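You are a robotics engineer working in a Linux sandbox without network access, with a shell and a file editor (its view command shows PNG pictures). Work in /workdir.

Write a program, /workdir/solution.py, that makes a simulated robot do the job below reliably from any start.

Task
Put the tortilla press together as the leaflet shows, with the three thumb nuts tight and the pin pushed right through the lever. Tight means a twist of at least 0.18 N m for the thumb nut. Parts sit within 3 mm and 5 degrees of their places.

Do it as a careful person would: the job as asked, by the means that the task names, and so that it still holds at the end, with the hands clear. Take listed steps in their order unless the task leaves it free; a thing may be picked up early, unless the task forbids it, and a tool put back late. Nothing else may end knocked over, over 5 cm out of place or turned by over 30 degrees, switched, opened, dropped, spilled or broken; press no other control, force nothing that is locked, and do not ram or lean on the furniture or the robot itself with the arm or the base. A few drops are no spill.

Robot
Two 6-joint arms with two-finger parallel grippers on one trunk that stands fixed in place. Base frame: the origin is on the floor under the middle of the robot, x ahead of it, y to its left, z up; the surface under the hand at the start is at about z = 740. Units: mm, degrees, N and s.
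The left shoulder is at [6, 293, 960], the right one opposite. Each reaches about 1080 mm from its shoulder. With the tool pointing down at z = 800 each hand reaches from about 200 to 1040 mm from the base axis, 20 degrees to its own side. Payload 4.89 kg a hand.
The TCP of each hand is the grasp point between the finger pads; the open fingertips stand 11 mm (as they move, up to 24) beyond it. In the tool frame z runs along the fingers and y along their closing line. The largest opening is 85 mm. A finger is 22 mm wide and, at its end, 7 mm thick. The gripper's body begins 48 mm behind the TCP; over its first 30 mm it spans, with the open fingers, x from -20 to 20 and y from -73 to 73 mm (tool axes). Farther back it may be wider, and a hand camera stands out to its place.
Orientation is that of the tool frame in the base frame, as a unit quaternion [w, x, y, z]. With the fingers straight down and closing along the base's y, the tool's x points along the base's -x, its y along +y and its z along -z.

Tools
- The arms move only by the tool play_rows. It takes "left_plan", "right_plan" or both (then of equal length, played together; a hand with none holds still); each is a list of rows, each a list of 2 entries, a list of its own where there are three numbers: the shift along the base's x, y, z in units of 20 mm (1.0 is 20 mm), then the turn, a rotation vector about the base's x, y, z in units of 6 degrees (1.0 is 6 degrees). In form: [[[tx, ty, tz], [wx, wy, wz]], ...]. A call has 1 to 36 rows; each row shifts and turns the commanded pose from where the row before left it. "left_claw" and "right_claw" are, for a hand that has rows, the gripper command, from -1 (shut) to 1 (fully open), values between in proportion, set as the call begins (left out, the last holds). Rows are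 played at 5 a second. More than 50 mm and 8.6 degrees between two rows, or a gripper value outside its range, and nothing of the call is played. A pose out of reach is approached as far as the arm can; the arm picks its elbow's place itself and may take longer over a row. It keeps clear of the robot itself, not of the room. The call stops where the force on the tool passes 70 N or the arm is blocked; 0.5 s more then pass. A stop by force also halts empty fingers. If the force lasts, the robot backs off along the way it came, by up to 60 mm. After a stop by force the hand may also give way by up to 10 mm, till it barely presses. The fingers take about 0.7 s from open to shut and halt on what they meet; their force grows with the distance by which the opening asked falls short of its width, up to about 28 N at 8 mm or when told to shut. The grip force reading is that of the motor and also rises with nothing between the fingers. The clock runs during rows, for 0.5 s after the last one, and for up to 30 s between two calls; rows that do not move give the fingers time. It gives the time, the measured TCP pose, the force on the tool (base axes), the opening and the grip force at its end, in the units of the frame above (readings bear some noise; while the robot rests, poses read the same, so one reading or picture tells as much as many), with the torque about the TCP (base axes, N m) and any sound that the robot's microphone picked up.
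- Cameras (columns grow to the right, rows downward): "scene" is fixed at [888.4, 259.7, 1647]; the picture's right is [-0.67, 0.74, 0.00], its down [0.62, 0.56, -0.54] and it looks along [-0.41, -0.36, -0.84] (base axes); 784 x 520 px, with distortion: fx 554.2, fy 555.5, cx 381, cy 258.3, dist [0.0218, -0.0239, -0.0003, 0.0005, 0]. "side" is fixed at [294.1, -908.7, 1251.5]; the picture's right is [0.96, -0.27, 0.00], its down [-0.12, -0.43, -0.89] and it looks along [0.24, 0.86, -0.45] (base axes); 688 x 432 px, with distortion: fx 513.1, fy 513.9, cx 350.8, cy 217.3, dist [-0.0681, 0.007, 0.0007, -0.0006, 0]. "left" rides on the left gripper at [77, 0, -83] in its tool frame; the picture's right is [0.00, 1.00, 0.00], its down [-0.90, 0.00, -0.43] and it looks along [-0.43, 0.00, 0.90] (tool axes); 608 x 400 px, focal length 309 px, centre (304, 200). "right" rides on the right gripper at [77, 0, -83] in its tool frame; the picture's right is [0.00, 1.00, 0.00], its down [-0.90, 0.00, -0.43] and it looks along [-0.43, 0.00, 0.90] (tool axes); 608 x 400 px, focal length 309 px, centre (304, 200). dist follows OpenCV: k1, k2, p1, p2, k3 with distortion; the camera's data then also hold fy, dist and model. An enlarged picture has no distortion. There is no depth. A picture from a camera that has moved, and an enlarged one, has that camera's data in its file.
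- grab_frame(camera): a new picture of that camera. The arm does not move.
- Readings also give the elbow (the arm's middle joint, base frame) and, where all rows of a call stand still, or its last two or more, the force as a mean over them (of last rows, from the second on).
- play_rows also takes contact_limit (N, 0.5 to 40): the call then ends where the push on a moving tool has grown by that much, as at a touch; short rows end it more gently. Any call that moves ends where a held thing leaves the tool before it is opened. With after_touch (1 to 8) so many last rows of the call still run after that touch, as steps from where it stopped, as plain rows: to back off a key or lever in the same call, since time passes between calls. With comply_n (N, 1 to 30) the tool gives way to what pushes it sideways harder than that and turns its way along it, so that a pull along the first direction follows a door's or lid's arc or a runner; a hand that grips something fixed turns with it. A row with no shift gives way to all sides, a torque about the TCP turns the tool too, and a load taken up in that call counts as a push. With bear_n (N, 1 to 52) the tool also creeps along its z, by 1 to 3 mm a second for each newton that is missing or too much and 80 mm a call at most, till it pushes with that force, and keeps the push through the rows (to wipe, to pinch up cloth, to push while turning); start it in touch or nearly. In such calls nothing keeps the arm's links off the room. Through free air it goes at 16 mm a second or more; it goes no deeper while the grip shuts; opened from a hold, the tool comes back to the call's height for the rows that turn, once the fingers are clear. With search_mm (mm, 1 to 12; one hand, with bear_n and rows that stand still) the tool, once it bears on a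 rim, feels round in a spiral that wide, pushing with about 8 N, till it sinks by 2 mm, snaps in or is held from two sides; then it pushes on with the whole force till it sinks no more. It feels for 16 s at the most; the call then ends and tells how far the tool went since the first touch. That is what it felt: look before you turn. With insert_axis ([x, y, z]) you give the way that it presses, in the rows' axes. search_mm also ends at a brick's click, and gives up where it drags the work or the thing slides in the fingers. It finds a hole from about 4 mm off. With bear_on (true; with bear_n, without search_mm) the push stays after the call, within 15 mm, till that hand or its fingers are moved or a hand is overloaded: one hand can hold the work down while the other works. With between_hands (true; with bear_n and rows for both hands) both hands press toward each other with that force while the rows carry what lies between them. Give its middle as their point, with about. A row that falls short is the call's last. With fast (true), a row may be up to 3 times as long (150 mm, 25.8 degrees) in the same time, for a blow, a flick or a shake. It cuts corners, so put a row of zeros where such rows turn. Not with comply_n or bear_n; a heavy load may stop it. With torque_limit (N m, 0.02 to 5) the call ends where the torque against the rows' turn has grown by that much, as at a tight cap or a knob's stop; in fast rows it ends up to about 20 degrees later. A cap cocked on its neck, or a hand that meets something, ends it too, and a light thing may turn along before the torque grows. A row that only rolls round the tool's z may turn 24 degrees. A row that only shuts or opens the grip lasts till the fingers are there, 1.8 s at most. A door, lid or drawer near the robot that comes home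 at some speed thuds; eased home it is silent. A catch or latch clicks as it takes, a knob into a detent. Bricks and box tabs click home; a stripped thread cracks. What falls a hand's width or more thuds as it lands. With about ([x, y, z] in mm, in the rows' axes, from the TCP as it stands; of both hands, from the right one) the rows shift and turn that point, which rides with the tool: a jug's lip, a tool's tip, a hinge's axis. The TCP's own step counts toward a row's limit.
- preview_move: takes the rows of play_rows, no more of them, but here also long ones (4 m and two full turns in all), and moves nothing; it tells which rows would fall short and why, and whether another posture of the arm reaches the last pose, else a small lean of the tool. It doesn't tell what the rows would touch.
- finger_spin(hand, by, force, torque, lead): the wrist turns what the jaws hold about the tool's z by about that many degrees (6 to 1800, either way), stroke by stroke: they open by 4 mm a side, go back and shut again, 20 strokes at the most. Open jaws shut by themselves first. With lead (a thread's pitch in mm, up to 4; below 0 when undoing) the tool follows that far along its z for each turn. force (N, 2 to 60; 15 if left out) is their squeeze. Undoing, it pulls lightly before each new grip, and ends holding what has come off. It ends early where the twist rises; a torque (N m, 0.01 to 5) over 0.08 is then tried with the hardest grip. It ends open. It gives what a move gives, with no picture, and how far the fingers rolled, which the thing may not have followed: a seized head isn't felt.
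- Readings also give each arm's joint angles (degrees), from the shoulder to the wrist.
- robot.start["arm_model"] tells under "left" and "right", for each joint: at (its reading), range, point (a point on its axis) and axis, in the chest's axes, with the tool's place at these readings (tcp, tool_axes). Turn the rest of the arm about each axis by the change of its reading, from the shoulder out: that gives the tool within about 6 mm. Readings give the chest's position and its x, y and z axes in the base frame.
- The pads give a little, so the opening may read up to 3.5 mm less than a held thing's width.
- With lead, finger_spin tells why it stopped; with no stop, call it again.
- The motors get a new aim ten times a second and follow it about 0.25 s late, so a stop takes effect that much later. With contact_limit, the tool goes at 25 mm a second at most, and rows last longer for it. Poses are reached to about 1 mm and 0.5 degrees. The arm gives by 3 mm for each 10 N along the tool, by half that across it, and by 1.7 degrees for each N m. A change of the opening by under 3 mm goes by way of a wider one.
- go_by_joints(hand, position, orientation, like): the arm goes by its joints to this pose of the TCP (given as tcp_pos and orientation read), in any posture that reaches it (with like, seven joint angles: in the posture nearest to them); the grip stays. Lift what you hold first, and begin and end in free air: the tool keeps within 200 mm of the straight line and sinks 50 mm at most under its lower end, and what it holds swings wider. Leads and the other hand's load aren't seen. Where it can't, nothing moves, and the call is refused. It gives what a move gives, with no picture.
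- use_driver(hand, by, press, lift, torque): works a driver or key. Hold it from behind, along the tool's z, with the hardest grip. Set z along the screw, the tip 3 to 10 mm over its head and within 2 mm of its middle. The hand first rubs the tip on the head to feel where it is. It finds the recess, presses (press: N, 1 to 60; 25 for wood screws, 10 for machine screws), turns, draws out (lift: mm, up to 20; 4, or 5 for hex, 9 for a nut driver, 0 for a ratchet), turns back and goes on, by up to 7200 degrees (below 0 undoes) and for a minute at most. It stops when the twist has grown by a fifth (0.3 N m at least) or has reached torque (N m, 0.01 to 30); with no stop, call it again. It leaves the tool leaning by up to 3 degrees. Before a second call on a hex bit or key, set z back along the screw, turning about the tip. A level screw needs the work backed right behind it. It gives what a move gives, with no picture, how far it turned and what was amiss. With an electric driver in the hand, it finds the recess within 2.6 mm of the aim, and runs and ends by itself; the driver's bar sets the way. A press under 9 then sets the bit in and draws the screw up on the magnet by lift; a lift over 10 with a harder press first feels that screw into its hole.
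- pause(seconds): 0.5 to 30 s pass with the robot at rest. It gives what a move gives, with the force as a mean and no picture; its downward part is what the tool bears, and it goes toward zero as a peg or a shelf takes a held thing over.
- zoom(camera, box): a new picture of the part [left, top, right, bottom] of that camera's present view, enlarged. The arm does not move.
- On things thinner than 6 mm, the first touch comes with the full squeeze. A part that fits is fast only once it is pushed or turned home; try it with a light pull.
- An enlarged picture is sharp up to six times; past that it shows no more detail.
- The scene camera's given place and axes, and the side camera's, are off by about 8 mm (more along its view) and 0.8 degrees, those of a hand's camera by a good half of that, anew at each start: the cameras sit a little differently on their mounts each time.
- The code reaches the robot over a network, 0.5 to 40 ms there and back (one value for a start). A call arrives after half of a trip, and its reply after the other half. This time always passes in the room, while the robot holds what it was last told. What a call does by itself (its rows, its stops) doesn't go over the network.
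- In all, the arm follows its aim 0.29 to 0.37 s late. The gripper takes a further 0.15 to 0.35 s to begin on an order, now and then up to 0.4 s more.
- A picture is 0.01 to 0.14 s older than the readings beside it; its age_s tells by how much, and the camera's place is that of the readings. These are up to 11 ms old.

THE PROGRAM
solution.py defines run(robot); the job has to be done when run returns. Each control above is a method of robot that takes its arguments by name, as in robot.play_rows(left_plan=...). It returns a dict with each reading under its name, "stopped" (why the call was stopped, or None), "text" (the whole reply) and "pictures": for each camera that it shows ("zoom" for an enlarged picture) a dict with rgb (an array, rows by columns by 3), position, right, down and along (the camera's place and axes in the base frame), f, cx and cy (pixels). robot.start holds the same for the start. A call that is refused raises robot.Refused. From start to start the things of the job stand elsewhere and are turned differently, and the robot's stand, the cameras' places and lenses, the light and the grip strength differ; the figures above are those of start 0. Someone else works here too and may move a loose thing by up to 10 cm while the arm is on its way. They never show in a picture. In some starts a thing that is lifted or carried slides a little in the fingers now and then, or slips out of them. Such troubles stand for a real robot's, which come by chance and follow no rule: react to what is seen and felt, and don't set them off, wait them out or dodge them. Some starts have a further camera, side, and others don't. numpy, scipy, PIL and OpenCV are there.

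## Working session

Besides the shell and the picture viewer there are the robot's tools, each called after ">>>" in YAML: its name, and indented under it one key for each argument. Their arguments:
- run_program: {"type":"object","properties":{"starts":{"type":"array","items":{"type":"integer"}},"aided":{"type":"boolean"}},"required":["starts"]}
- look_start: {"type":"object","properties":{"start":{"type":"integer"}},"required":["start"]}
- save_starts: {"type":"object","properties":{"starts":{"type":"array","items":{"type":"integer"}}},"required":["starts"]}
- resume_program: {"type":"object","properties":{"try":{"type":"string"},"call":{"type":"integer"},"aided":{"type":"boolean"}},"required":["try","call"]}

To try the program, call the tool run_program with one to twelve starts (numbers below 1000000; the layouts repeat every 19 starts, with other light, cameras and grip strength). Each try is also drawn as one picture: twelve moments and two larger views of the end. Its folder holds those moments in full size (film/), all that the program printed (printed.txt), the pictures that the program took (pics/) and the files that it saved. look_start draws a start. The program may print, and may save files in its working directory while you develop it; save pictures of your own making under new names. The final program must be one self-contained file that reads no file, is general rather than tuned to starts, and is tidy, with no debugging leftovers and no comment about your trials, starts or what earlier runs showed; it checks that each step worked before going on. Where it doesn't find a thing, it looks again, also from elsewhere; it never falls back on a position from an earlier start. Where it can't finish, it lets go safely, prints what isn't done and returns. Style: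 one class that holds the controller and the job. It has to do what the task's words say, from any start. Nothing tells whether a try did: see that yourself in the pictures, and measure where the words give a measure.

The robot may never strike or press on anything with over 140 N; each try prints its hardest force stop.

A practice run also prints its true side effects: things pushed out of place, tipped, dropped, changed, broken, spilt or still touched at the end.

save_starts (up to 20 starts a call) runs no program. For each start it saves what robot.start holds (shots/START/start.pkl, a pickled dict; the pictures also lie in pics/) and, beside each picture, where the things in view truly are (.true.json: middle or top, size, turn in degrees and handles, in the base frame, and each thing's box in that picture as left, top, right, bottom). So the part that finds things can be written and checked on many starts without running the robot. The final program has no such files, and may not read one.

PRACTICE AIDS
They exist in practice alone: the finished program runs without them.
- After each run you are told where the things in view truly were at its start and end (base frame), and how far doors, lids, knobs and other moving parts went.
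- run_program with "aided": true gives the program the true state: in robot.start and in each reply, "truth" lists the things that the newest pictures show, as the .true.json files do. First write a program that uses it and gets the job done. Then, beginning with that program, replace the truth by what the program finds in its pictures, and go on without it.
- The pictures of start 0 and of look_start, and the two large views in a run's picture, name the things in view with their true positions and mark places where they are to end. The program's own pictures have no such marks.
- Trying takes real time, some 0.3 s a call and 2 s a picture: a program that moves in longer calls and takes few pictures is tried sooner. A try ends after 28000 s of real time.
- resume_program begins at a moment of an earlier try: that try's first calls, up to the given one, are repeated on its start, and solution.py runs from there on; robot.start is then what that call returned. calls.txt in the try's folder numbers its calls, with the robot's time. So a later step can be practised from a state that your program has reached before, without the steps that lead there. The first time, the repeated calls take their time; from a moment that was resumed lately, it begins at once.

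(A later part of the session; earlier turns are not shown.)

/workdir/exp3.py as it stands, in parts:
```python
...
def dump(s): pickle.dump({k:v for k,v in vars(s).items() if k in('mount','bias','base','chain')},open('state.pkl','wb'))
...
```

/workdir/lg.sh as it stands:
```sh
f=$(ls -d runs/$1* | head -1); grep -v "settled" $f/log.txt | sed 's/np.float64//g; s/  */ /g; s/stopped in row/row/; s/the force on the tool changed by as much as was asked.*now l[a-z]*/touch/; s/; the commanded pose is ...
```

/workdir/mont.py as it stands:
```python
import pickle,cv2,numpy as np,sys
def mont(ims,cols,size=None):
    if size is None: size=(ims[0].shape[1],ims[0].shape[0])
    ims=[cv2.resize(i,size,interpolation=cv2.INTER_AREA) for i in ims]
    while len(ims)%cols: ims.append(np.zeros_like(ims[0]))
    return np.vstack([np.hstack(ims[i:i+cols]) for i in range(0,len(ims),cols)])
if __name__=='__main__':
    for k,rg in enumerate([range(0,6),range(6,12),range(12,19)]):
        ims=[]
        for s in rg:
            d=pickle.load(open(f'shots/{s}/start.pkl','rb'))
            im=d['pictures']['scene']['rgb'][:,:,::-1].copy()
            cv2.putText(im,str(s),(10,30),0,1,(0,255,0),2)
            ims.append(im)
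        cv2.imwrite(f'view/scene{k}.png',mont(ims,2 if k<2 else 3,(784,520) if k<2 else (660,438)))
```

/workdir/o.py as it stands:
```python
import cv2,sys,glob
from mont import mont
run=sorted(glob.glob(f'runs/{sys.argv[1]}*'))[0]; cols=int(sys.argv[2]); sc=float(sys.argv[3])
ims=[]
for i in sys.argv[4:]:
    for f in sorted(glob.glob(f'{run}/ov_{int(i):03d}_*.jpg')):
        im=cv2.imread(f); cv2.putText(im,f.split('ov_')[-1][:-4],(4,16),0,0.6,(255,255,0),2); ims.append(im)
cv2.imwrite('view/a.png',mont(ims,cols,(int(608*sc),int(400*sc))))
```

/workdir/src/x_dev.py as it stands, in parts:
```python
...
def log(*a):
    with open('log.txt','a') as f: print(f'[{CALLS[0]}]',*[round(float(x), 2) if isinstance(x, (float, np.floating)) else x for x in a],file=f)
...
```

>>> run_program:
  starts: [67,69,70,71,73,74,76,79,82,84]

```text
start 67: the program ran to its end; ended at 1503 s after 609 calls; force stops 0; side effects: none; picture: runs/029_start67/film.png
truly, at the start (base frame, mm): tortilla press base middle [581.0, 81.0, 773.0], turned -92.0 degrees; pressing plate middle [548.0, 297.0, 774.0], turned -90.0 degrees; hinge block middle [710.0, 296.0, 754.0], turned -90.0 degrees; lever fork middle [723.0, -106.0, 788.0], turned -70.0 degrees; press lever middle [610.0, -255.0, 759.0], turned -91.0 degrees; lever pin middle [650.0, -131.0, 766.0], turned 179.0 degrees; thumb nut middle [514.0, -83.0, 756.0], turned 79.0 degrees; thumb nut middle [556.0, -205.0, 756.0], turned -144.0 degrees; thumb nut middle [474.0, -141.0, 756.0], turned 111.0 degrees; notched parts board middle [610.0, -167.0, 753.0], turned -91.0 degrees; plain parts board middle [595.0, 297.0, 744.0], turned -90.0 degrees; press leaflet middle [924.0, 13.0, 873.0], turned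 -78.0 degrees
truly, at the end (base frame, mm): tortilla press base middle [579.0, 82.0, 773.0], turned -92.0 degrees; pressing plate middle [585.0, 81.0, 791.0], turned -92.0 degrees; hinge block middle [682.0, 78.0, 787.0], turned -92.0 degrees; lever fork middle [469.0, 85.0, 805.0], turned -92.0 degrees; press lever middle [581.0, 83.0, 829.0], turned -91.0 degrees; lever pin middle [470.0, 80.0, 828.0], turned 179.0 degrees; thumb nut middle [470.0, 145.0, 785.0], turned 96.0 degrees; thumb nut middle [692.0, 79.0, 801.0], turned 155.0 degrees; thumb nut middle [467.0, 25.0, 785.0], turned 154.0 degrees; plain parts board middle [595.0, 297.0, 744.0], turned -90.0 degrees
The press is together.

start 69: the program ran to its end; ended at 1683 s after 689 calls; force stops 0; side effects: none; picture: runs/029_start69/film.png
truly, at the start (base frame, mm): tortilla press base middle [595.0, 71.0, 773.0], turned -88.0 degrees; pressing plate middle [549.0, 294.0, 774.0], turned -88.0 degrees; hinge block middle [710.0, 300.0, 754.0], turned -88.0 degrees; lever fork middle [718.0, -148.0, 788.0], turned -93.0 degrees; press lever middle [612.0, -279.0, 759.0], turned -79.0 degrees; lever pin middle [643.0, -132.0, 766.0], turned 177.0 degrees; thumb nut middle [570.0, -72.0, 756.0], turned -158.0 degrees; thumb nut middle [613.0, -207.0, 756.0], turned 27.0 degrees; thumb nut middle [460.0, -134.0, 756.0], turned -81.0 degrees; plain parts board middle [595.0, 296.0, 744.0], turned -88.0 degrees; notched parts board middle [602.0, -167.0, 753.0], turned -93.0 degrees
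truly, at the end (base frame, mm): tortilla press base middle [593.0, 73.0, 773.0], turned -89.0 degrees; pressing plate middle [599.0, 73.0, 791.0], turned -89.0 degrees; hinge block middle [697.0, 75.0, 787.0], turned -89.0 degrees; lever fork middle [483.0, 71.0, 805.0], turned -88.0 degrees; press lever middle [595.0, 74.0, 829.0], turned -89.0 degrees; lever pin middle [484.0, 66.0, 828.0], turned -179.0 degrees; thumb nut middle [707.0, 76.0, 801.0], turned 153.0 degrees; thumb nut middle [482.0, 131.0, 785.0], turned 62.0 degrees; thumb nut middle [484.0, 11.0, 785.0], turned -59.0 degrees; plain parts board middle [596.0, 296.0, 744.0], turned -88.0 degrees
Trouble: row 2 steps farther than a row can; nothing moved
Trouble: the fork seems to have left its place
Trouble: the fork doesn't come free
Trouble: the pin seems to have left its place
The press is together.

start 70: the program ran to its end; ended at 1494 s after 611 calls; force stops 0; side effects: none; picture: runs/029_start70/film.png
truly, at the start (base frame, mm): tortilla press base middle [573.0, 21.0, 773.0], turned -89.0 degrees; pressing plate middle [536.0, 248.0, 774.0], turned -89.0 degrees; hinge block middle [698.0, 250.0, 754.0], turned -89.0 degrees; lever fork middle [719.0, -74.0, 777.0], turned -175.0 degrees; press lever middle [600.0, -315.0, 759.0], turned -87.0 degrees; lever pin middle [631.0, -188.0, 766.0], turned -177.0 degrees; thumb nut middle [523.0, -130.0, 756.0], turned 7.0 degrees; thumb nut middle [520.0, -248.0, 756.0], turned -160.0 degrees; thumb nut middle [468.0, -232.0, 756.0], turned 3.0 degrees; notched parts board middle [594.0, -227.0, 753.0], turned -87.0 degrees; plain parts board middle [583.0, 248.0, 744.0], turned -89.0 degrees; linen caddy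 middle [686.0, -300.0, 595.0], turned -90.0 degrees
truly, at the end (base frame, mm): tortilla press base middle [571.0, 21.0, 773.0], turned -89.0 degrees; pressing plate middle [577.0, 22.0, 791.0], turned -88.0 degrees; hinge block middle [675.0, 23.0, 787.0], turned -88.0 degrees; lever fork middle [461.0, 18.0, 805.0], turned 91.0 degrees; press lever middle [572.0, 21.0, 829.0], turned -89.0 degrees; lever pin middle [460.0, 13.0, 828.0], turned -178.0 degrees; thumb nut middle [462.0, -42.0, 785.0], turned 39.0 degrees; thumb nut middle [459.0, 78.0, 785.0], turned -111.0 degrees; thumb nut middle [685.0, 23.0, 801.0], turned -21.0 degrees; plain parts board middle [583.0, 248.0, 744.0], turned -89.0 degrees; notched parts board middle [594.0, -227.0, 753.0], turned -87.0 degrees
The press is together.

start 71: the program ran to its end; ended at 1523 s after 608 calls; force stops 0; side effects: none; picture: runs/029_start71/film.png
truly, at the start (base frame, mm): tortilla press base middle [550.0, 68.0, 773.0], turned -85.0 degrees; pressing plate middle [435.0, 301.0, 774.0], turned -91.0 degrees; hinge block middle [597.0, 299.0, 754.0], turned -91.0 degrees; lever fork middle [657.0, -124.0, 788.0], turned 75.0 degrees; press lever middle [503.0, -394.0, 751.0], turned 73.0 degrees; lever pin middle [545.0, -131.0, 766.0], turned 180.0 degrees; thumb nut middle [486.0, -105.0, 756.0], turned -179.0 degrees; thumb nut middle [498.0, -171.0, 756.0], turned -177.0 degrees; thumb nut middle [420.0, -135.0, 756.0], turned -33.0 degrees; notched parts board middle [506.0, -168.0, 753.0], turned -90.0 degrees; plain parts board middle [482.0, 301.0, 744.0], turned -91.0 degrees; press leaflet middle [845.0, -34.0, 873.0], turned -87.0 degrees
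truly, at the end (base frame, mm): tortilla press base middle [548.0, 66.0, 773.0], turned -84.0 degrees; pressing plate middle [553.0, 66.0, 791.0], turned -84.0 degrees; hinge block middle [650.0, 76.0, 787.0], turned -84.0 degrees; lever fork middle [438.0, 56.0, 805.0], turned 96.0 degrees; press lever middle [549.0, 67.0, 829.0], turned -85.0 degrees; lever pin middle [439.0, 51.0, 828.0], turned -174.0 degrees; thumb nut middle [661.0, 77.0, 801.0], turned 161.0 degrees; thumb nut middle [432.0, 115.0, 785.0], turned -137.0 degrees; thumb nut middle [444.0, -4.0, 785.0], turned 12.0 degrees; plain parts board middle [482.0, 301.0, 744.0], turned -91.0 degrees; notched parts board middle [506.0, -168.0, 753.0], turned -90.0 degrees
The press is together.

start 73: the program ran to its end; ended at 1512 s after 607 calls; force stops 0; side effects: none; picture: runs/029_start73/film.png
truly, at the start (base frame, mm): tortilla press base middle [436.0, 80.0, 773.0], turned -88.0 degrees; pressing plate middle [383.0, 302.0, 774.0], turned -86.0 degrees; hinge block middle [544.0, 312.0, 754.0], turned -86.0 degrees; lever fork middle [506.0, -357.0, 780.0], turned 172.0 degrees; press lever middle [453.0, -258.0, 759.0], turned -90.0 degrees; lever pin middle [490.0, -133.0, 766.0], turned -180.0 degrees; thumb nut middle [398.0, -82.0, 756.0], turned -21.0 degrees; thumb nut middle [399.0, -141.0, 756.0], turned 122.0 degrees; thumb nut middle [351.0, -115.0, 756.0], turned -88.0 degrees; notched parts board middle [451.0, -170.0, 753.0], turned -90.0 degrees; plain parts board middle [429.0, 305.0, 744.0], turned -86.0 degrees; press leaflet middle [788.0, 17.0, 873.0], turned -83.0 degrees
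truly, at the end (base frame, mm): tortilla press base middle [433.0, 78.0, 773.0], turned -88.0 degrees; pressing plate middle [438.0, 78.0, 791.0], turned -88.0 degrees; hinge block middle [536.0, 82.0, 787.0], turned -88.0 degrees; lever fork middle [322.0, 74.0, 805.0], turned -89.0 degrees; press lever middle [434.0, 78.0, 829.0], turned -88.0 degrees; lever pin middle [322.0, 69.0, 828.0], turned -179.0 degrees; thumb nut middle [324.0, 14.0, 785.0], turned 6.0 degrees; thumb nut middle [546.0, 81.0, 801.0], turned 127.0 degrees; thumb nut middle [320.0, 134.0, 785.0], turned -52.0 degrees; plain parts board middle [429.0, 305.0, 744.0], turned -86.0 degrees; notched parts board middle [451.0, -170.0, 753.0], turned -90.0 degrees
The press is together.

start 74: the program ran to its end; ended at 594 s after 240 calls; force stops 0; side effects: none; picture: runs/029_start74/film.png
truly, at the start (base frame, mm): tortilla press base middle [491.0, -15.0, 773.0], turned -90.0 degrees; pressing plate middle [431.0, 214.0, 774.0], turned -89.0 degrees; hinge block middle [593.0, 218.0, 754.0], turned -89.0 degrees; lever fork middle [630.0, -207.0, 788.0], turned -112.0 degrees; press lever middle [501.0, -362.0, 759.0], turned -89.0 degrees; lever pin middle [537.0, -237.0, 766.0], turned -179.0 degrees; thumb nut middle [462.0, -200.0, 756.0], turned 91.0 degrees; thumb nut middle [429.0, -311.0, 756.0], turned -164.0 degrees; thumb nut middle [348.0, -226.0, 756.0], turned -100.0 degrees; notched parts board middle [498.0, -274.0, 753.0], turned -89.0 degrees; plain parts board middle [478.0, 215.0, 744.0], turned -89.0 degrees; press leaflet middle [832.0, -68.0, 873.0], turned -79.0 degrees
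truly, at the end (base frame, mm): tortilla press base middle [491.0, -15.0, 773.0], turned -90.0 degrees; pressing plate middle [497.0, -16.0, 791.0], turned -90.0 degrees; hinge block middle [584.0, 3.0, 801.0], turned -97.0 degrees; lever fork middle [630.0, -207.0, 788.0], turned -112.0 degrees; press lever middle [501.0, -362.0, 759.0], turned -89.0 degrees; lever pin middle [537.0, -237.0, 766.0], turned -179.0 degrees; thumb nut middle [462.0, -200.0, 756.0], turned 91.0 degrees; thumb nut middle [429.0, -311.0, 756.0], turned -164.0 degrees; thumb nut middle [348.0, -226.0, 756.0], turned -100.0 degrees; notched parts board middle [498.0, -274.0, 753.0], turned -89.0 degrees; plain parts board middle [478.0, 215.0, 744.0], turned -89.0 degrees
Trouble: the block slipped out of the fingers
Trouble: the block can't be gripped where it lies
Trouble: the block can't be gripped where it lies
Trouble: the block can't be gripped where it lies
Trouble: the block can't be gripped where it lies
Trouble: the block can't be gripped where it lies
Trouble: the block can't be gripped where it lies
Trouble: the block can't be gripped where it lies
Trouble: the block can't be gripped where it lies
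Not done, or not made sure of: plate, block, first nut, fork, second nut, third nut, lever, pin.

start 76: the program ran to its end; ended at 1624 s after 672 calls; force stops 0; side effects: none; picture: runs/029_start76/film.png
truly, at the start (base frame, mm): tortilla press base middle [566.0, -20.0, 773.0], turned -90.0 degrees; pressing plate middle [491.0, 200.0, 774.0], turned -86.0 degrees; hinge block middle [653.0, 211.0, 754.0], turned -86.0 degrees; lever fork middle [669.0, -237.0, 788.0], turned -89.0 degrees; press lever middle [570.0, -419.0, 755.0], turned -60.0 degrees; lever pin middle [593.0, -225.0, 766.0], turned -179.0 degrees; thumb nut middle [460.0, -201.0, 756.0], turned 162.0 degrees; thumb nut middle [486.0, -280.0, 756.0], turned 7.0 degrees; thumb nut middle [372.0, -285.0, 748.0], turned -75.0 degrees; notched parts board middle [554.0, -263.0, 753.0], turned -89.0 degrees; plain parts board middle [538.0, 203.0, 744.0], turned -86.0 degrees; press leaflet middle [891.0, -51.0, 873.0], turned -87.0 degrees
truly, at the end (base frame, mm): tortilla press base middle [563.0, -20.0, 773.0], turned -90.0 degrees; pressing plate middle [570.0, -20.0, 791.0], turned -90.0 degrees; hinge block middle [666.0, -19.0, 787.0], turned -90.0 degrees; lever fork middle [452.0, -21.0, 805.0], turned -90.0 degrees; press lever middle [565.0, -21.0, 829.0], turned -90.0 degrees; lever pin middle [453.0, -26.0, 828.0], turned -179.0 degrees; thumb nut middle [677.0, -19.0, 801.0], turned 158.0 degrees; thumb nut middle [453.0, -81.0, 785.0], turned 66.0 degrees; thumb nut middle [452.0, 39.0, 785.0], turned -23.0 degrees; notched parts board middle [554.0, -263.0, 753.0], turned -89.0 degrees; plain parts board middle [538.0, 203.0, 744.0],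 turned -86.0 degrees
Trouble: the block is no longer where it was
Trouble: the lever slipped out of the fingers
The press is together.

start 79: the program ran to its end; ended at 1887 s after 827 calls; force stops 0; side effects: press nut on the floor; picture: runs/029_start79/film.png
truly, at the start (base frame, mm): tortilla press base middle [688.0, 38.0, 773.0], turned -87.0 degrees; pressing plate middle [604.0, 270.0, 774.0], turned -90.0 degrees; hinge block middle [766.0, 270.0, 754.0], turned -90.0 degrees; lever fork middle [785.0, -200.0, 788.0], turned 74.0 degrees; press lever middle [658.0, -334.0, 759.0], turned -86.0 degrees; lever pin middle [686.0, -206.0, 766.0], turned -176.0 degrees; thumb nut middle [517.0, -152.0, 756.0], turned 111.0 degrees; thumb nut middle [557.0, -258.0, 756.0], turned 122.0 degrees; thumb nut middle [472.0, -224.0, 754.0], turned 89.0 degrees; plain parts board middle [651.0, 270.0, 744.0], turned -90.0 degrees; notched parts board middle [650.0, -246.0, 753.0], turned -86.0 degrees
truly, at the end (base frame, mm): tortilla press base middle [689.0, 39.0, 773.0], turned -87.0 degrees; pressing plate middle [695.0, 39.0, 791.0], turned -87.0 degrees; hinge block middle [792.0, 45.0, 787.0], turned -87.0 degrees; lever fork middle [578.0, 33.0, 805.0], turned 93.0 degrees; press lever middle [658.0, -334.0, 759.0], turned -86.0 degrees; lever pin middle [686.0, -206.0, 766.0], turned -176.0 degrees; thumb nut middle [186.0, -29.0, 14.0], turned -179.0 degrees; thumb nut middle [802.0, 45.0, 801.0], turned -172.0 degrees; thumb nut middle [472.0, -224.0, 754.0], turned 89.0 degrees; plain parts board middle [651.0, 270.0, 744.0], turned -90.0 degrees; notched parts board middle [650.0, -246.0, 753.0], turned -86.0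 degrees
Trouble: the first nut slipped out of the fingers
Trouble: the first nut slipped out of the fingers
Trouble: the second nut slipped out of the fingers
Trouble: the second nut is no longer where it was
Trouble: the second nut slipped out of the fingers
Trouble: the second nut can't be found
Trouble: the second nut can't be found
Trouble: the second nut can't be found
Trouble: the second nut can't be found
Trouble: the second nut can't be found
Trouble: the second nut can't be found
Not done, or not made sure of: fork, second nut, third nut, lever, pin.

start 82: the program ran to its end; ended at 1716 s after 684 calls; force stops 0; side effects: none; picture: runs/029_start82/film.png
truly, at the start (base frame, mm): tortilla press base middle [620.0, -17.0, 773.0], turned 80.0 degrees; pressing plate middle [554.0, 220.0, 774.0], turned -90.0 degrees; hinge block middle [716.0, 220.0, 754.0], turned -90.0 degrees; lever fork middle [767.0, -276.0, 788.0], turned -176.0 degrees; press lever middle [598.0, -355.0, 759.0], turned -92.0 degrees; lever pin middle [659.0, -227.0, 766.0], turned 177.0 degrees; thumb nut middle [558.0, -198.0, 756.0], turned 56.0 degrees; thumb nut middle [598.0, -293.0, 756.0], turned 155.0 degrees; thumb nut middle [418.0, -290.0, 748.0], turned 40.0 degrees; plain parts board middle [601.0, 220.0, 744.0], turned -90.0 degrees; notched parts board middle [617.0, -262.0, 753.0], turned -93.0 degrees
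truly, at the end (base frame, mm): tortilla press base middle [618.0, -16.0, 773.0], turned 81.0 degrees; pressing plate middle [612.0, -15.0, 791.0], turned 80.0 degrees; hinge block middle [515.0, 0.0, 787.0], turned 81.0 degrees; lever fork middle [727.0, -33.0, 805.0], turned -99.0 degrees; press lever middle [617.0, -14.0, 829.0], turned 81.0 degrees; lever pin middle [728.0, -28.0, 828.0], turned -9.0 degrees; thumb nut middle [506.0, 3.0, 801.0], turned -94.0 degrees; thumb nut middle [717.0, -93.0, 785.0], turned -155.0 degrees; thumb nut middle [737.0, 26.0, 785.0], turned 83.0 degrees; notched parts board middle [617.0, -261.0, 753.0], turned -93.0 degrees; plain parts board middle [601.0, 220.0, 744.0], turned -90.0 degrees
Trouble: the first nut slipped out of the fingers
Trouble: the fork slipped out of the fingers
The press is together.

start 84: the program ran to its end; ended at 1458 s after 600 calls; force stops 0; side effects: none; picture: runs/029_start84/film.png
truly, at the start (base frame, mm): tortilla press base middle [617.0, -71.0, 773.0], turned 87.0 degrees; pressing plate middle [554.0, 170.0, 774.0], turned -90.0 degrees; hinge block middle [716.0, 170.0, 754.0], turned -90.0 degrees; lever fork middle [708.0, -258.0, 788.0], turned -87.0 degrees; press lever middle [549.0, -449.0, 754.0], turned -100.0 degrees; lever pin middle [648.0, -279.0, 766.0], turned 177.0 degrees; thumb nut middle [550.0, -251.0, 756.0], turned 56.0 degrees; thumb nut middle [534.0, -335.0, 756.0], turned 113.0 degrees; thumb nut middle [472.0, -297.0, 756.0], turned 105.0 degrees; notched parts board middle [606.0, -314.0, 753.0], turned -93.0 degrees; plain parts board middle [601.0, 170.0, 744.0], turned -90.0 degrees
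truly, at the end (base frame, mm): tortilla press base middle [616.0, -72.0, 773.0], turned 87.0 degrees; pressing plate middle [611.0, -71.0, 791.0], turned 87.0 degrees; hinge block middle [514.0, -66.0, 787.0], turned 87.0 degrees; lever fork middle [727.0, -77.0, 805.0], turned -93.0 degrees; press lever middle [615.0, -72.0, 829.0], turned 87.0 degrees; lever pin middle [728.0, -72.0, 828.0], turned -3.0 degrees; thumb nut middle [503.0, -65.0, 801.0], turned 30.0 degrees; thumb nut middle [723.0, -138.0, 785.0], turned 147.0 degrees; thumb nut middle [730.0, -18.0, 785.0], turned 141.0 degrees; notched parts board middle [606.0, -314.0, 753.0], turned -93.0 degrees
The press is together.
```

```bash
cd /workdir; echo == 74; X="press \[|base \[" W=200 sh lg.sh 029_start74 | awk '/ROUND block 1/{p=1} p' | head -32; echo == 79; X="press \[|base \[|seek|spin|tighten" W=180 sh lg.sh 029_start79 | awk '/ROUND first nut 1/{p=1} p' | head -90
```

```text
== 74
[81] ROUND block 1 left
[89] find block [592.8 218.5 755.9][-0. 0. 2.1] [0.91, 0.91, 0.91, 0.73] [303, 303, 303, 214] merit 0.9 off 1.47
[89] misses block along [32.42 32.42 32.42] across 233.14 
[89] grasp block slant 0.0 askew 0.0 dislike 0.0 yaw -87.91
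[92] before block 0.89 [-0.14 0.67 0.84 -0.06 0.13 -0.1 ]
[96] grip block 0.86 [ 0.7 -0.2 -0.9 0.1 -0.1 0.3]
[96] slide [-0.22 0.67 0.9 ] [-0.19 0.04 0.09] turn [ 0.07 -0.12 0.31]
[97] stop row 17 (left hand): the held thing left the tool [593.55 -10.68 846.15] [0.5, -0.2, -0.1] 0.0
[97] TROUBLE the block slipped out of the fingers
[99] ROUND plate 3 left
[107] seek plate [(0.56, [497.0, -15.0, 792.0], 0), (0.55, [498.0, -15.0, 793.0], 2)]
[107] find plate [478.8 -15.8 766.7][-0. -0. 1.] [0.59, 0.6, 0.6, 0.54] [324, 310, 322, 249] merit 0.6 off 1.46
[107] misses plate along [-0.14 -0.15 -0.14] across 0.89 [[-0.1, -0.1, 0.1], [0.3, -0.7, 0.1], [-0.5, -0.7, 0.1]]
[107] ROUND block 2 left
[115] seek block [(0.88, [583.0, 3.0, 803.0], 33), (0.84, [583.0, 3.0, 803.0], 31)]
[115] find block [583.4 2.9 802.8][ 0.8 -32.7 -6.8] [0.86, 0.25, 0.31, 0.29] [249, -16, 6, -1] merit 0.88 off 31.43
[115] misses block along [-18.56 -21.68 -3.72] across 22.99 
[115] TROUBLE the block can't be gripped where it lies
[116] ROUND plate 4 left
[124] find plate [478.8 -15.4 766.5][-0. -0. 0.9] [0.71, 0.71, 0.71] [408, 369, 372] merit 0.66 off 0.67
[124] misses plate along [0.02 0.01 0.01] across 0.3 [[0.1, 0.1, -0.0], [0.3, -0.1, -0.0], [-0.1, -0.1, -0.0]]
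[124] ROUND block 3 left
[133] find block [583.1 1.7 801.6][ 0.1 -32.2 -7.2] [0.88, 0.88, 0.56, 0.68] [268, 268, 120, 177] merit 0.88 off 1.69
[133] misses block along [-19.27 -21.72 -4.31] across 23.74 
[133] TROUBLE the block can't be gripped where it lies
[134] ROUND plate 5 right
[142] find plate [478.8 -17.6 764.1][0.9 0.1 1. ] [0.68, 0.66, 0.68] [364, 349, 364] merit 0.66 off 1.51
[142] misses plate along [0.92 1.53 0.03] across 1.62 [[0.7, 0.2, -0.9], [1.4, -0.9, -1.5], [-0.1, -0.9, -0.0]]
[142] ROUND block 4 right
[150] find block [583. 1.6 801.5][ 0.5 -31.9 -7.1] [0.87, 0.87, 0.47, 0.68] [279, 279, 83, 188] merit 0.88 off 0.16
[150] misses block along [-18.94 -21.73 -4.32] across 23.48 
[150] TROUBLE the block can't be gripped where it lies
== 79
[113] ROUND first nut 1 left
[122] find first nut [ 558.2 -258.1 756.7][ -0.3 -0.2 -28.1] [0.86, 0.86, 0.86, 0.5] [107, 107, 106, 55] merit 0.88 off 2.74
[122] misses first nut along [50.61 50.61] across 388.91 
[122] grasp first nut slant 0.0 askew 0.0 dislike 0.0 yaw 16.94
[125] before first nut 0.8 [-0.25 -0.04 0.44 -0.05 0.2 0.33]
[130] stop row 6 (right hand): the held thing left the tool [ 558.55 -258.06 796.33] [-0.2, -0.7, -0.4] 0.0
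[130] TROUBLE the first nut slipped out of the fingers
[132] ROUND block 3 right
[141] find block [792.9 44. 786.9][ 0. -0. 3.2] [0.84, 0.87, 0.87, 0.64] [247, 210, 210, 155] merit 0.84 off 0.29
[141] misses block along [-0.01 -0.01 -0.01] across 0.72 [[0.7, 0.2, 0.0], [0.7, 0.2, 0.0], [0.7, 0.2, 0.0]]
[141] ROUND first nut 2 right
[149] find first nut [ 558.7 -258.6 756.3][ 0. -0. -178.1] [0.88, 0.88, 0.88, 0.52] [111, 110, 110, 59] merit 0.85 off 20.63
[149] misses first nut along [50.91 50.91] across 388.99 
[149] grasp first nut slant 0.0 askew 0.0 dislike 0.0 yaw -13.13
[152] before first nut 0.8 [-0.67 0.13 0.85 0.02 0.44 0.12]
[156] grip first nut 0.83 [ 0.5 -0.1 -1. 0.1 -0.1 -0.1]
[156] slide [-0.56 0.04 0.97] [-0.06 -0.08 0.3 ] turn [ 0.12 -0.12 -0.11]
[159] grip first nut 0.38 [-0.1 0. 6. -0. -0.2 0. ]
[159] swung first nut 0.48 [ 6. 1. -1.6 0.7 -0.9 -0.4]
[159] swung first nut 0.39 [ 7.6 1.2 -10. 0. 58.6 -0.4]
[159] slide [ 0.01 0.05 -6.04] [-0.01 0.04 -6. ] turn [-0.01 -0.24 0.01]
[162] stop row 6 (right hand): touch [803.31 44.16 840.11] [0.0, -0.2, 0.3] 29.5
[162] pushed first nut lacking 8.66 [0.0, -0.2, 0.3] [0.02, 0.0, -0.02]
[163] stop row 8 (right hand): it sank and bears again, or is held from two sides; the commanded pose is now t [806.01 29.96 830.91] [0.5, -1.1, 0.5] 29.5
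[163] remedy lacking -0.53 [0.5, -1.1, 0.5] ['the right tool went since the first touch: [3.0, -14.2, -9.2]']
[164] pushed first nut lacking -0.53 [-0.4, -0.9, 3.8] [0.02, -0.01, 0.0]
[166] ROUND first nut 3 right
[175] find first nut [803.3 23.9 801.4][ 0.6 -0.2 9.6] [0.85, 0.22, 0.85, 0.44] [101, -12, 101, 36] merit 0.82 off 21.43
[175] misses first nut along [5.87 5.87] across 20.61 
[175] grasp first nut slant 0.0 askew 0.0 dislike 0.0 yaw 84.65
[178] before first nut 0.83 [-0.27 -0.15 0.61 -0.35 -0.25 -0.16]
[183] grip first nut 0.86 [-0. -0. -1. 0.2 -0. -0.1]
[183] slide [0.02 0. 1.04] [ 0.02 -0. 1.05] turn [ 0.18 -0.02 -0.11]
[185] stop row 12 (right hand): the held thing left the tool [802.1 42.67 848.2 ] [0.3, -0.2, 0.1] 0.0
[185] TROUBLE the first nut slipped out of the fingers
[187] ROUND block 4 right
[195] find block [792.5 44.2 787.5][-0.3 -0.2 3. ] [0.89, 0.89, 0.89, 0.67] [223, 223, 223, 151] merit 0.84 off 0.95
[195] misses block along [-0.59 -0.59 -0.59] across 0.38 [[-0.2, 0.3, 0.6], [0.1, 0.3, 0.6], [-0.0, 0.4, 0.6]]
[195] ROUND first nut 4 right
[203] find first nut [804. 29.5 805.3][ 13.7 -32.5 151.3] [0.67, 0.27, 0.67, 0.33] [75, -2, 75, 10] merit 0.66 off 28.45
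[203] misses first nut along [1.16 2.84] across 18.7 
[203] grasp first nut slant 11.09 askew 15.0 dislike 1.87 yaw -70.41
[206] before first nut 0.81 [ 0.25 -0.02 -1.07 2.95 1.42 0.25]
[212] grip first nut 0.72 [-0.5 -0. 0.4 0. 0.9 -0. ]
[212] slide [ 0.15 -0.48 -0.48] [-0.04 -0.09 0.34] turn [ 0.02 0.88 -0.04]
[216] grip first nut 0.78 [-0.4 0. 0.5 0.1 1.1 -0. ]
[216] slide [ 0.58 0.22 -0.34] [0.02 0.03 0.1 ] turn [ 0.07 1.1 -0.03]
[222] stop row 5 (right hand): touch [797.95 42.71 833.63] [-1.9, -0.3, -1.1] 26.5
[222] pushed first nut lacking 8.58 [-1.9, -0.3, -1.1] [-0.03, 0.02, 0.03]
[223] stop row 8 (right hand): it sank and bears again, or is held from two sides; the commanded pose is now t [797.05 42.71 826.83] [-0.5, -1.0, 0.2] 26.5
[223] remedy lacking 1.85 [-0.5, -1.0, 0.2] ['the right tool went since the first touch: [-0.3, -0.1, -0.1]']
[224] stop row 4 (right hand): touch [797.05 42.71 826.83] [0.3, -0.1, 1.7] 26.5
[224] pushed first nut lacking 1.85 [0.3, -0.1, 1.7] [0.01, -0.09, -0.01]
[226] ROUND first nut 5 right
[235] find first nut [802.7 44.7 807.5][-0.4 0.6 2.7] [0.85, 0.85, 0.85, 0.54] [106, 106, 106, 64] merit 0.84 off 0.47
[235] misses first nut along [-0.23 -0.23] across 0.41 [[-0.4, -0.1, 0.2], [-0.4, -0.1, 0.2]]
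[237] before first nut 0.8 [-0.29 -0.39 0.88 0.11 0.78 0.33]
[312] stop row 4 (right hand): the torque grew by the amount asked [802.94 44.69 825.65] [0.1, 0.7, -0.5] 27.3
[317] ROUND first nut 6 right
[326] find first nut [803.3 44.6 800.8][ -0. 0. -141.5] [0.84, 0.84, 0.84, 0.53] [103, 103, 103, 62] merit 0.79 off 6.69
[326] misses first nut along [6.45 6.45] across 0.46 [[-0.1, -0.5, -6.4], [-0.1, -0.5, -6.4]]
[326] ROUND fork 1 right
[334] find fork [ 785.2 -199.7 748.5][ 0. 0. -15.5] [0.85, 0.85, 0.85] [402, 402, 402] merit 0.84 off 1.82
[334] misses fork along [16.62 16.62 16.62] across 325.48 
[334] grasp fork slant 0.0 askew 0.0 dislike 0.0 yaw -15.51
[337] before fork 0.9 [-0.3 -0.19 0.84 -0.01 0.13 0.02]
[342] grip fork 0.88 [ 0.3 -0.1 -1. 0.1 0.4 0. ]
[342] slide [-0.24 -0.03 1. ] [-0.04 -0.08 0.74] turn [0.14 0.43 0.03]
[345] grip fork 0.89 [ 0.2 -0. -0.2 0. 0.1 -0. ]
[345] slide [-0.17 -0.03 0.24] [-0.01 -0.02 0.04] turn [ 0.04 0.06 -0. ]
[348] stop row 18 (right hand): the force on the tool changed by as much as was asked; the commanded pose now [578.75 32.42 832. ] [1.4, 0.1, 0.1] 48.2
[348] pushed fork lacking 1.0 [1.4, 0.1, 0.1] [0.06, 0.03, -0.02]
[350] ROUND fork 2 right
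[358] find fork [579.1 32.4 765. ][-0. 0. 3.4] [0.89, 0.89, 0.89] [491, 472, 478] merit 0.87 off 0.69
[358] misses fork along [0.14 0.14 0.14] across 0.72 [[0.6, 0.2, -0.1], [0.7, 0.2, -0.1], [0.6, 0.2, -0.1]]
[358] ROUND second nut 1 right
[366] find second nut [ 518.1 -151.9 756.4][ 0.2 -0.1 -68.6] [0.89, 0.89, 0.89, 0.5] [112, 112, 112, 55] merit 0.85 off 2.93
[366] misses second nut along [34.6 34.6] across 250.72 
[366] grasp second nut slant 0.0 askew 0.0 dislike 0.0 yaw 6.42
[369] before second nut 0.78 [-0.36 -0.21 0.97 -0.32 0.55 0.05]
[373] grip second nut 0.82 [-0.1 -0.2 -1.1 -0.2 -0.2 0.1]
[373] slide [ 0.13 -0.21 1.08] [ 0.03 -0.22 1.21] turn [-0.18 -0.18 0.09]
[374] stop row 9 (right hand): the held thing left the tool [538.34 -65.95 830.96] [0.8, 0.3, -0.6] 0.2
[374] TROUBLE the second nut slipped out of the fingers
[376] ROUND fork 3 right
[384] find fork [578.9 32.4 765.7][0.1 0.1 3.3] [0.87, 0.87, 0.87] [462, 459, 462] merit 0.84 off 0.87
[384] misses fork along [-0.62 -0.62 -0.62] across 0.32 [[0.2, 0.2, 0.6], [0.2, 0.2, 0.6], [0.2, 0.2, 0.6]]
[384] ROUND second nut 2 right
[392] find second nut [ 524.8 -121.9 747.3][ 0. -0. 90.2] [0.8, 0.13, 0.12, 0.14] [30, -28, -30, -37] merit 0.79 off 87.26
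[392] misses second nut along [43.6 43.6] across 220.09 
```

```bash
cd /workdir; echo == 69; W=190 sh lg.sh 029_start69 | grep -B6 -A1 TROUBLE
```

```text
== 69
[302] base [594.3 70.9 739.9][ 0. -0. 2.1] [ 0.1 -0.21 0.04]
[306] find second nut [481.9 126.6 791.7][ 0.1 -0.1 1.9] [0.86, 0.86, 0.86, 0.48] [108, 108, 107, 49] merit 0.84 off 1.21
[306] misses second nut along [-0.88 -0.88] across 0.84 [[0.7, -0.4, 0.9], [0.7, -0.4, 0.9]]
[306] tighten second nut yaw 120 1.23 height 0.88
[309] before second nut 0.87 [ 0.07 -0.49 0.11 -0.33 -0.08 -0.11]
[383] stop row 5 (right hand): the torque grew by the amount asked [484.21 125.96 809.56] [-1.0, -0.6, 1.6] 27.0
[383] TROUBLE row 2 steps farther than a row can; nothing moved
[385] ROUND fork 3 right
[390] press [594.7 71.5 739.9][ 0. -0. 2.1] [0.5 0.31 0.24 0.46 0.36] moved [0.38 0.65 0.01]
[390] base [594.5 71.9 739.9][ 0. -0. 2.2] [-0.22 0.35 0.06]
[394] find fork [484.8 71.6 765. ][0.1 0.1 1.6] [0.87, 0.82, 0.87] [443, 391, 443] merit 0.83 off 3.94
[394] misses fork along [-0.08 -0.07 -0.07] across 4.33 [[0.9, 3.8, 0.1], [2.1, 3.8, 0.1], [1.5, 3.8, 0.1]]
[394] TROUBLE the fork seems to have left its place
[395] ROUND fork 4 right
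--
[399] base [595.1 72.6 739.9][ 0. -0. 1.9] [ 0. 0.19 -0.07]
[403] find fork [485.1 71.5 765. ][0. 0. 1.7] [0.86, 0.86, 0.86] [424, 423, 424] merit 0.81 off 1.39
[403] misses fork along [-0.07 -0.06 -0.07] across 2.76 [[0.8, 2.5, 0.1], [1.2, 2.5, 0.1], [1.0, 2.5, 0.1]]
[403] grasp fork slant 0.0 askew 0.0 dislike 0.4 yaw 91.65
[406] before fork 0.85 [-0.04 -0.54 0.81 0.24 0.03 0.03]
[409] stop row 3 (right hand): touch [483.24 70.99 816.64] [-5.5, -2.9, 1.8] 34.2
[411] TROUBLE the fork doesn't come free
[413] ROUND fork 5 right
--
[647] misses lever along [-0.08 -0.08 -0.1 ] across 1.24 [[1.2, 0.2, 0.1], [1.2, 0.2, 0.1], [1.2, 0.3, 0.1]]
[647] ROUND pin 1 right
[651] press [592.5 73.2 739.9][0. 0. 1.4] [0.7 0.47 0.48 0.36 0.34] moved [ 0.5 -0.11 0.05]
[651] base [592.3 73.2 739.9][0. 0. 1.3] [-0.15 0.03 -0.08]
[655] find pin [482.2 46.2 828.5][-0.2 -0. 90.9] [0.86, 0.86, 0.86, 0.48] [76, 76, 76, 28] merit 0.57 off 0.46
[655] misses pin along [-1.58 -1.58] across 0.94 [[0.7, -1.6, -0.3], [0.9, -1.6, -0.3]]
[655] TROUBLE the pin seems to have left its place
[656] ROUND lever 2 right
```

```bash
cd /workdir; X="press \[|base \[|spin|tighten|misses|ROUND" W=170 sh lg.sh 029_start79 | awk '/^\[392\]/{p=1} p' | head -34; grep -h "left the tool" runs/02[5-9]*/log.txt | sed 's/  */ /g; s/stop stopped in//; s/the held thing left the tool//' | cut -c1-90 > /tmp/a; grep -h -A1 "left the tool" runs/02[5-9]*/log.txt | grep TROUBLE | awk '{print $4,$5}' > /tmp/b; paste /tmp/b /tmp/a; python3 o.py 029_start74 2 1 $(ls runs/029_start74*/ | grep -E "c(133|115)_block" | cut -c4-6)
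```

```text
[392] seek second nut [(0.79, [525.0, -122.0, 748.0], 1), (0.78, [523.0, -120.0, 752.0], 2)]
[392] find second nut [ 524.8 -121.9 747.3][ 0. -0. 90.2] [0.8, 0.13, 0.12, 0.14] [30, -28, -30, -37] merit 0.79 off 87.26
[392] grasp second nut slant 0.0 askew 0.0 dislike 0.0 yaw 105.21
[395] before second nut 0.0 [ 0.1 -0.18 -0.08 0.03 0.02 -0.01]
[395] TROUBLE the second nut is no longer where it was
[406] find fork [578.9 32.5 765.6][-0. 0. 3.4] [0.85, 0.85, 0.85] [429, 429, 429] merit 0.84 off 0.39
[414] seek second nut [(0.27, [572.0, -134.0, 762.0], 60), (0.21, [570.0, -136.0, 767.0], 32)]
[414] find second nut [ 572.1 -133.9 762. ][ 31. -68.8 120. ] [0.42, 0.12, 0.11, 0.16] [13, -32, -32, -29] merit 0.27 off 50.96
[422] seek second nut [(0.78, [477.0, -82.0, 748.0], 1), (0.78, [477.0, -82.0, 748.0], 1)]
[426] find second nut [477.3 -82.4 748.8][ 0.3 -0.2 179. ] [0.89, 0.89, 0.89, 0.51] [112, 112, 112, 58] merit 0.9 off 0.6
[426] grasp second nut slant 0.0 askew 0.0 dislike 0.0 yaw 43.96
[429] before second nut 0.72 [-0.22 -0.49 0.52 -0.27 0.45 0.07]
[434] grip second nut 0.86 [-0.3 -0.1 -0.2 -0. -0. 0.1]
[434] slide [0.28 0.12 0.22] [ 0.09 -0.06 0.58] turn [-0.02 -0.03 0.11]
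[435] stop row 9 (right hand): the held thing left the tool [509.99 -23.85 881.41] [0.2, 0.9, 0.2] 0.0
[435] TROUBLE the second nut slipped out of the fingers
[444] find fork [579. 32.4 765.2][-0.1 0.1 3.4] [0.89, 0.89, 0.89] [496, 496, 496] merit 0.88 off 0.62
[452] seek second nut [(0.32, [561.0, -34.0, 767.0], 110), (0.29, [569.0, -31.0, 781.0], 66)]
[452] find second nut [560.6 -33.6 767.3][ 23.6 -107.7 -13.2] [0.63, 0.14, 0.2, 0.23] [68, -26, -17, -15] merit 0.32 off 109.46
[460] seek second nut [(0.36, [469.0, -213.0, 774.0], 92), (0.36, [469.0, -208.0, 777.0], 65)]
[464] find second nut [ 472.6 -224.3 753.9][-12.3 -89.8 11. ] [0.71, 0.38, 0.71, 0.38] [47, 21, 47, 14] merit 0.72 off 23.81
[464] seek second nut [(0.22, [693.0, -169.0, 763.0], 71), (0.21, [674.0, -171.0, 784.0], 119)]
[485] seek second nut [(0.35, [791.0, 44.0, 820.0], 39), (0.33, [787.0, 41.0, 821.0], 38)]
[489] find second nut [801.8 44.8 802.9][ -0. 0. -112.] [0.82, 0.25, 0.82, 0.38] [94, -8, 93, 22] merit 0.82 off 20.33
[489] seek second nut [(0.35, [945.0, -163.0, 831.0], 151), (0.33, [952.0, -164.0, 826.0], 153)]
[494] seek second nut [(0.33, [956.0, -173.0, 846.0], 136), (0.32, [961.0, -173.0, 841.0], 135)]
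[494] find second nut [ 947. -151.8 825.7][11.3 46.3 42.3] [0.54, 0.42, 0.24, 0.54] [51, 26, -10, 51] merit 0.34 off 12.67
[494] seek second nut [(0.34, [465.0, -212.0, 776.0], 107), (0.32, [467.0, -212.0, 774.0], 107)]
[498] find second nut [ 472.7 -224.3 753.5][-10.8 -89.9 10.6] [0.74, 0.33, 0.74, 0.51] [47, 8, 47, 35] merit 0.74 off 26.34
[498] TROUBLE the second nut can't be found
[507] find fork [579. 32.7 765.4][0.1 0.1 3.3] [0.87, 0.87, 0.87] [461, 461, 460] merit 0.84 off 0.47
[515] seek second nut [(0.29, [556.0, -18.0, 776.0], 117), (0.26, [554.0, -29.0, 769.0], 118)]
[515] find second nut [555.6 -17.8 775.6][ 17.1 -116. -6.4] [0.51, 0.2, 0.22, 0.23] [47, -15, -13, -14] merit 0.29 off 99.65
[523] seek second nut [(0.28, [465.0, -208.0, 776.0], 146), (0.28, [465.0, -212.0, 775.0], 147)]
fork slipped	[257]  row 5 (right hand): ; the commanded pose is now the measured one [ 619.78 -269.52 9
arm was	[637]  row 3 (right hand): ; the commanded pose is now the measured one [489.12 78.94 863.
block slipped	[97]  row 5 (left hand): ; the commanded pose is now the measured one [652.88 210.71 845. 
block slipped	[94]  row 6 (left hand): ; the commanded pose is now the measured one [765.45 170.12 792.1
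arm was	[652]  row 1 (right hand): ; the commanded pose is now the measured one [ 648.19 -408.71 8
block slipped	[101]  row 5 (left hand): ; the commanded pose is now the measured one [591.61 216.44 843.
block slipped	[94]  row 6 (left hand): ; the commanded pose is now the measured one [764.99 320.05 791.7
first nut	[156]  row 7 (right hand): ; the commanded pose is now the measured one [622.94 -62.34 849
second nut	[326]  row 6 (right hand): ; the commanded pose is now the measured one [ 461.45 -134.53 7
second nut	[355]  row 8 (right hand): ; the commanded pose is now the measured one [467.82 -56.68 844
plate slipped	[62]  row 13 (left hand): ; the commanded pose is now the measured one [477.45 105.57 852.
block slipped	[97]  row 17 (left hand): ; the commanded pose is now the measured one [593.55 -10.68 846.
lever slipped	[558]  row 9 (right hand): ; the commanded pose is now the measured one [ 562.85 -312.31 8
first nut	[130]  row 6 (right hand): ; the commanded pose is now the measured one [ 558.55 -258.06 7
first nut	[185]  row 12 (right hand): ; the commanded pose is now the measured one [802.1 42.67 848.
second nut	[374]  row 9 (right hand): ; the commanded pose is now the measured one [538.34 -65.95 830
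second nut	[435]  row 9 (right hand): ; the commanded pose is now the measured one [509.99 -23.85 881
first nut	[131]  row 12 (right hand): ; the commanded pose is now the measured one [521.45 -52.88 84
fork slipped	[318]  row 4 (right hand): ; the commanded pose is now the measured one [ 765.89 -277.18 8
```

View /workdir/view/a.png

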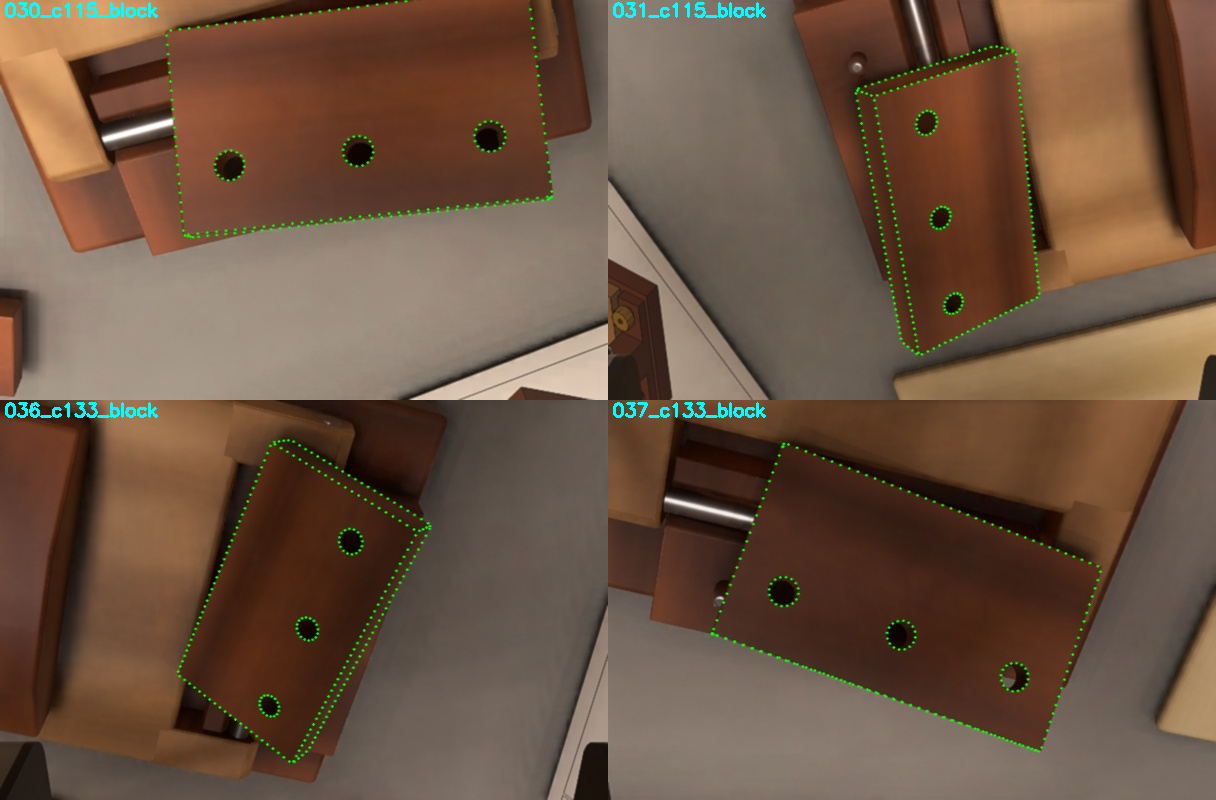

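```bash
cd /workdir; cat > t31.py <<'EOF'
import glob,re,collections,numpy as np
G=collections.defaultdict(list);P=[]
for f in sorted(glob.glob('runs/02[89]*/log.txt')):
    L=open(f).read().split('\n')
    for i,l in enumerate(L):
        m=re.match(r'\[(\d+)\]\s+grip (.*?) ([\d.]+) \[',l)
        if m: G[m[2].split()[-1]].append(float(m[3]))
        m=re.match(r'\[(\d+)\]\s+press .*\] \[([\d. ]+)\] moved',l)
        if m and ' base ' in L[i+1]: P.append((max(map(float,m[2].split())),f[5:16],int(m[1])))
for k,v in G.items(): print(k,len(v),np.sort(v)[:8],np.median(v))
P.sort(); print(len(P),np.percentile([p[0] for p in P],[1,5,10,25,50,90])); print(P[:25])
import pickle; pickle.dump(P,open('presses.pkl','wb'))
EOF
python3 t31.py; python3 o.py 029_start69 2 1 $(ls runs/029_start69*/ | grep -E "c(390|399)_press" | cut -c4-6)
```

```text
plate 41 [0.51 0.54 0.55 0.55 0.56 0.57 0.58 0.59] 0.64
block 39 [0.75 0.78 0.79 0.81 0.82 0.82 0.83 0.84] 0.86
nut 118 [0.38 0.72 0.73 0.75 0.75 0.75 0.76 0.76] 0.83
fork 39 [0.75 0.78 0.78 0.79 0.81 0.81 0.82 0.83] 0.85
lever 38 [0.55 0.57 0.57 0.57 0.58 0.6  0.6  0.61] 0.64
pin 37 [0.61 0.64 0.64 0.64 0.65 0.66 0.66 0.66] 0.68
477 [0.558 0.64  0.67  0.69  0.72  0.77 ]
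[(0.5, '028_start65', 234), (0.5, '029_start69', 390), (0.5, '029_start74', 103), (0.52, '028_start59', 398), (0.52, '029_start82', 304), (0.57, '029_start74', 111), (0.57, '029_start84', 227), (0.58, '028_start56', 544), (0.58, '028_start59', 524), (0.58, '029_start69', 399), (0.59, '028_start59', 406), (0.59, '028_start65', 118), (0.6, '028_start65', 84), (0.6, '028_start68', 394), (0.6, '029_start73', 246), (0.61, '028_start68', 83), (0.62, '029_start69', 417), (0.62, '029_start82', 84), (0.62, '029_start84', 116), (0.63, '028_start50', 281), (0.63, '028_start65', 109), (0.63, '028_start68', 108), (0.63, '029_start84', 235), (0.64, '028_start59', 243), (0.64, '028_start65', 145)]
```

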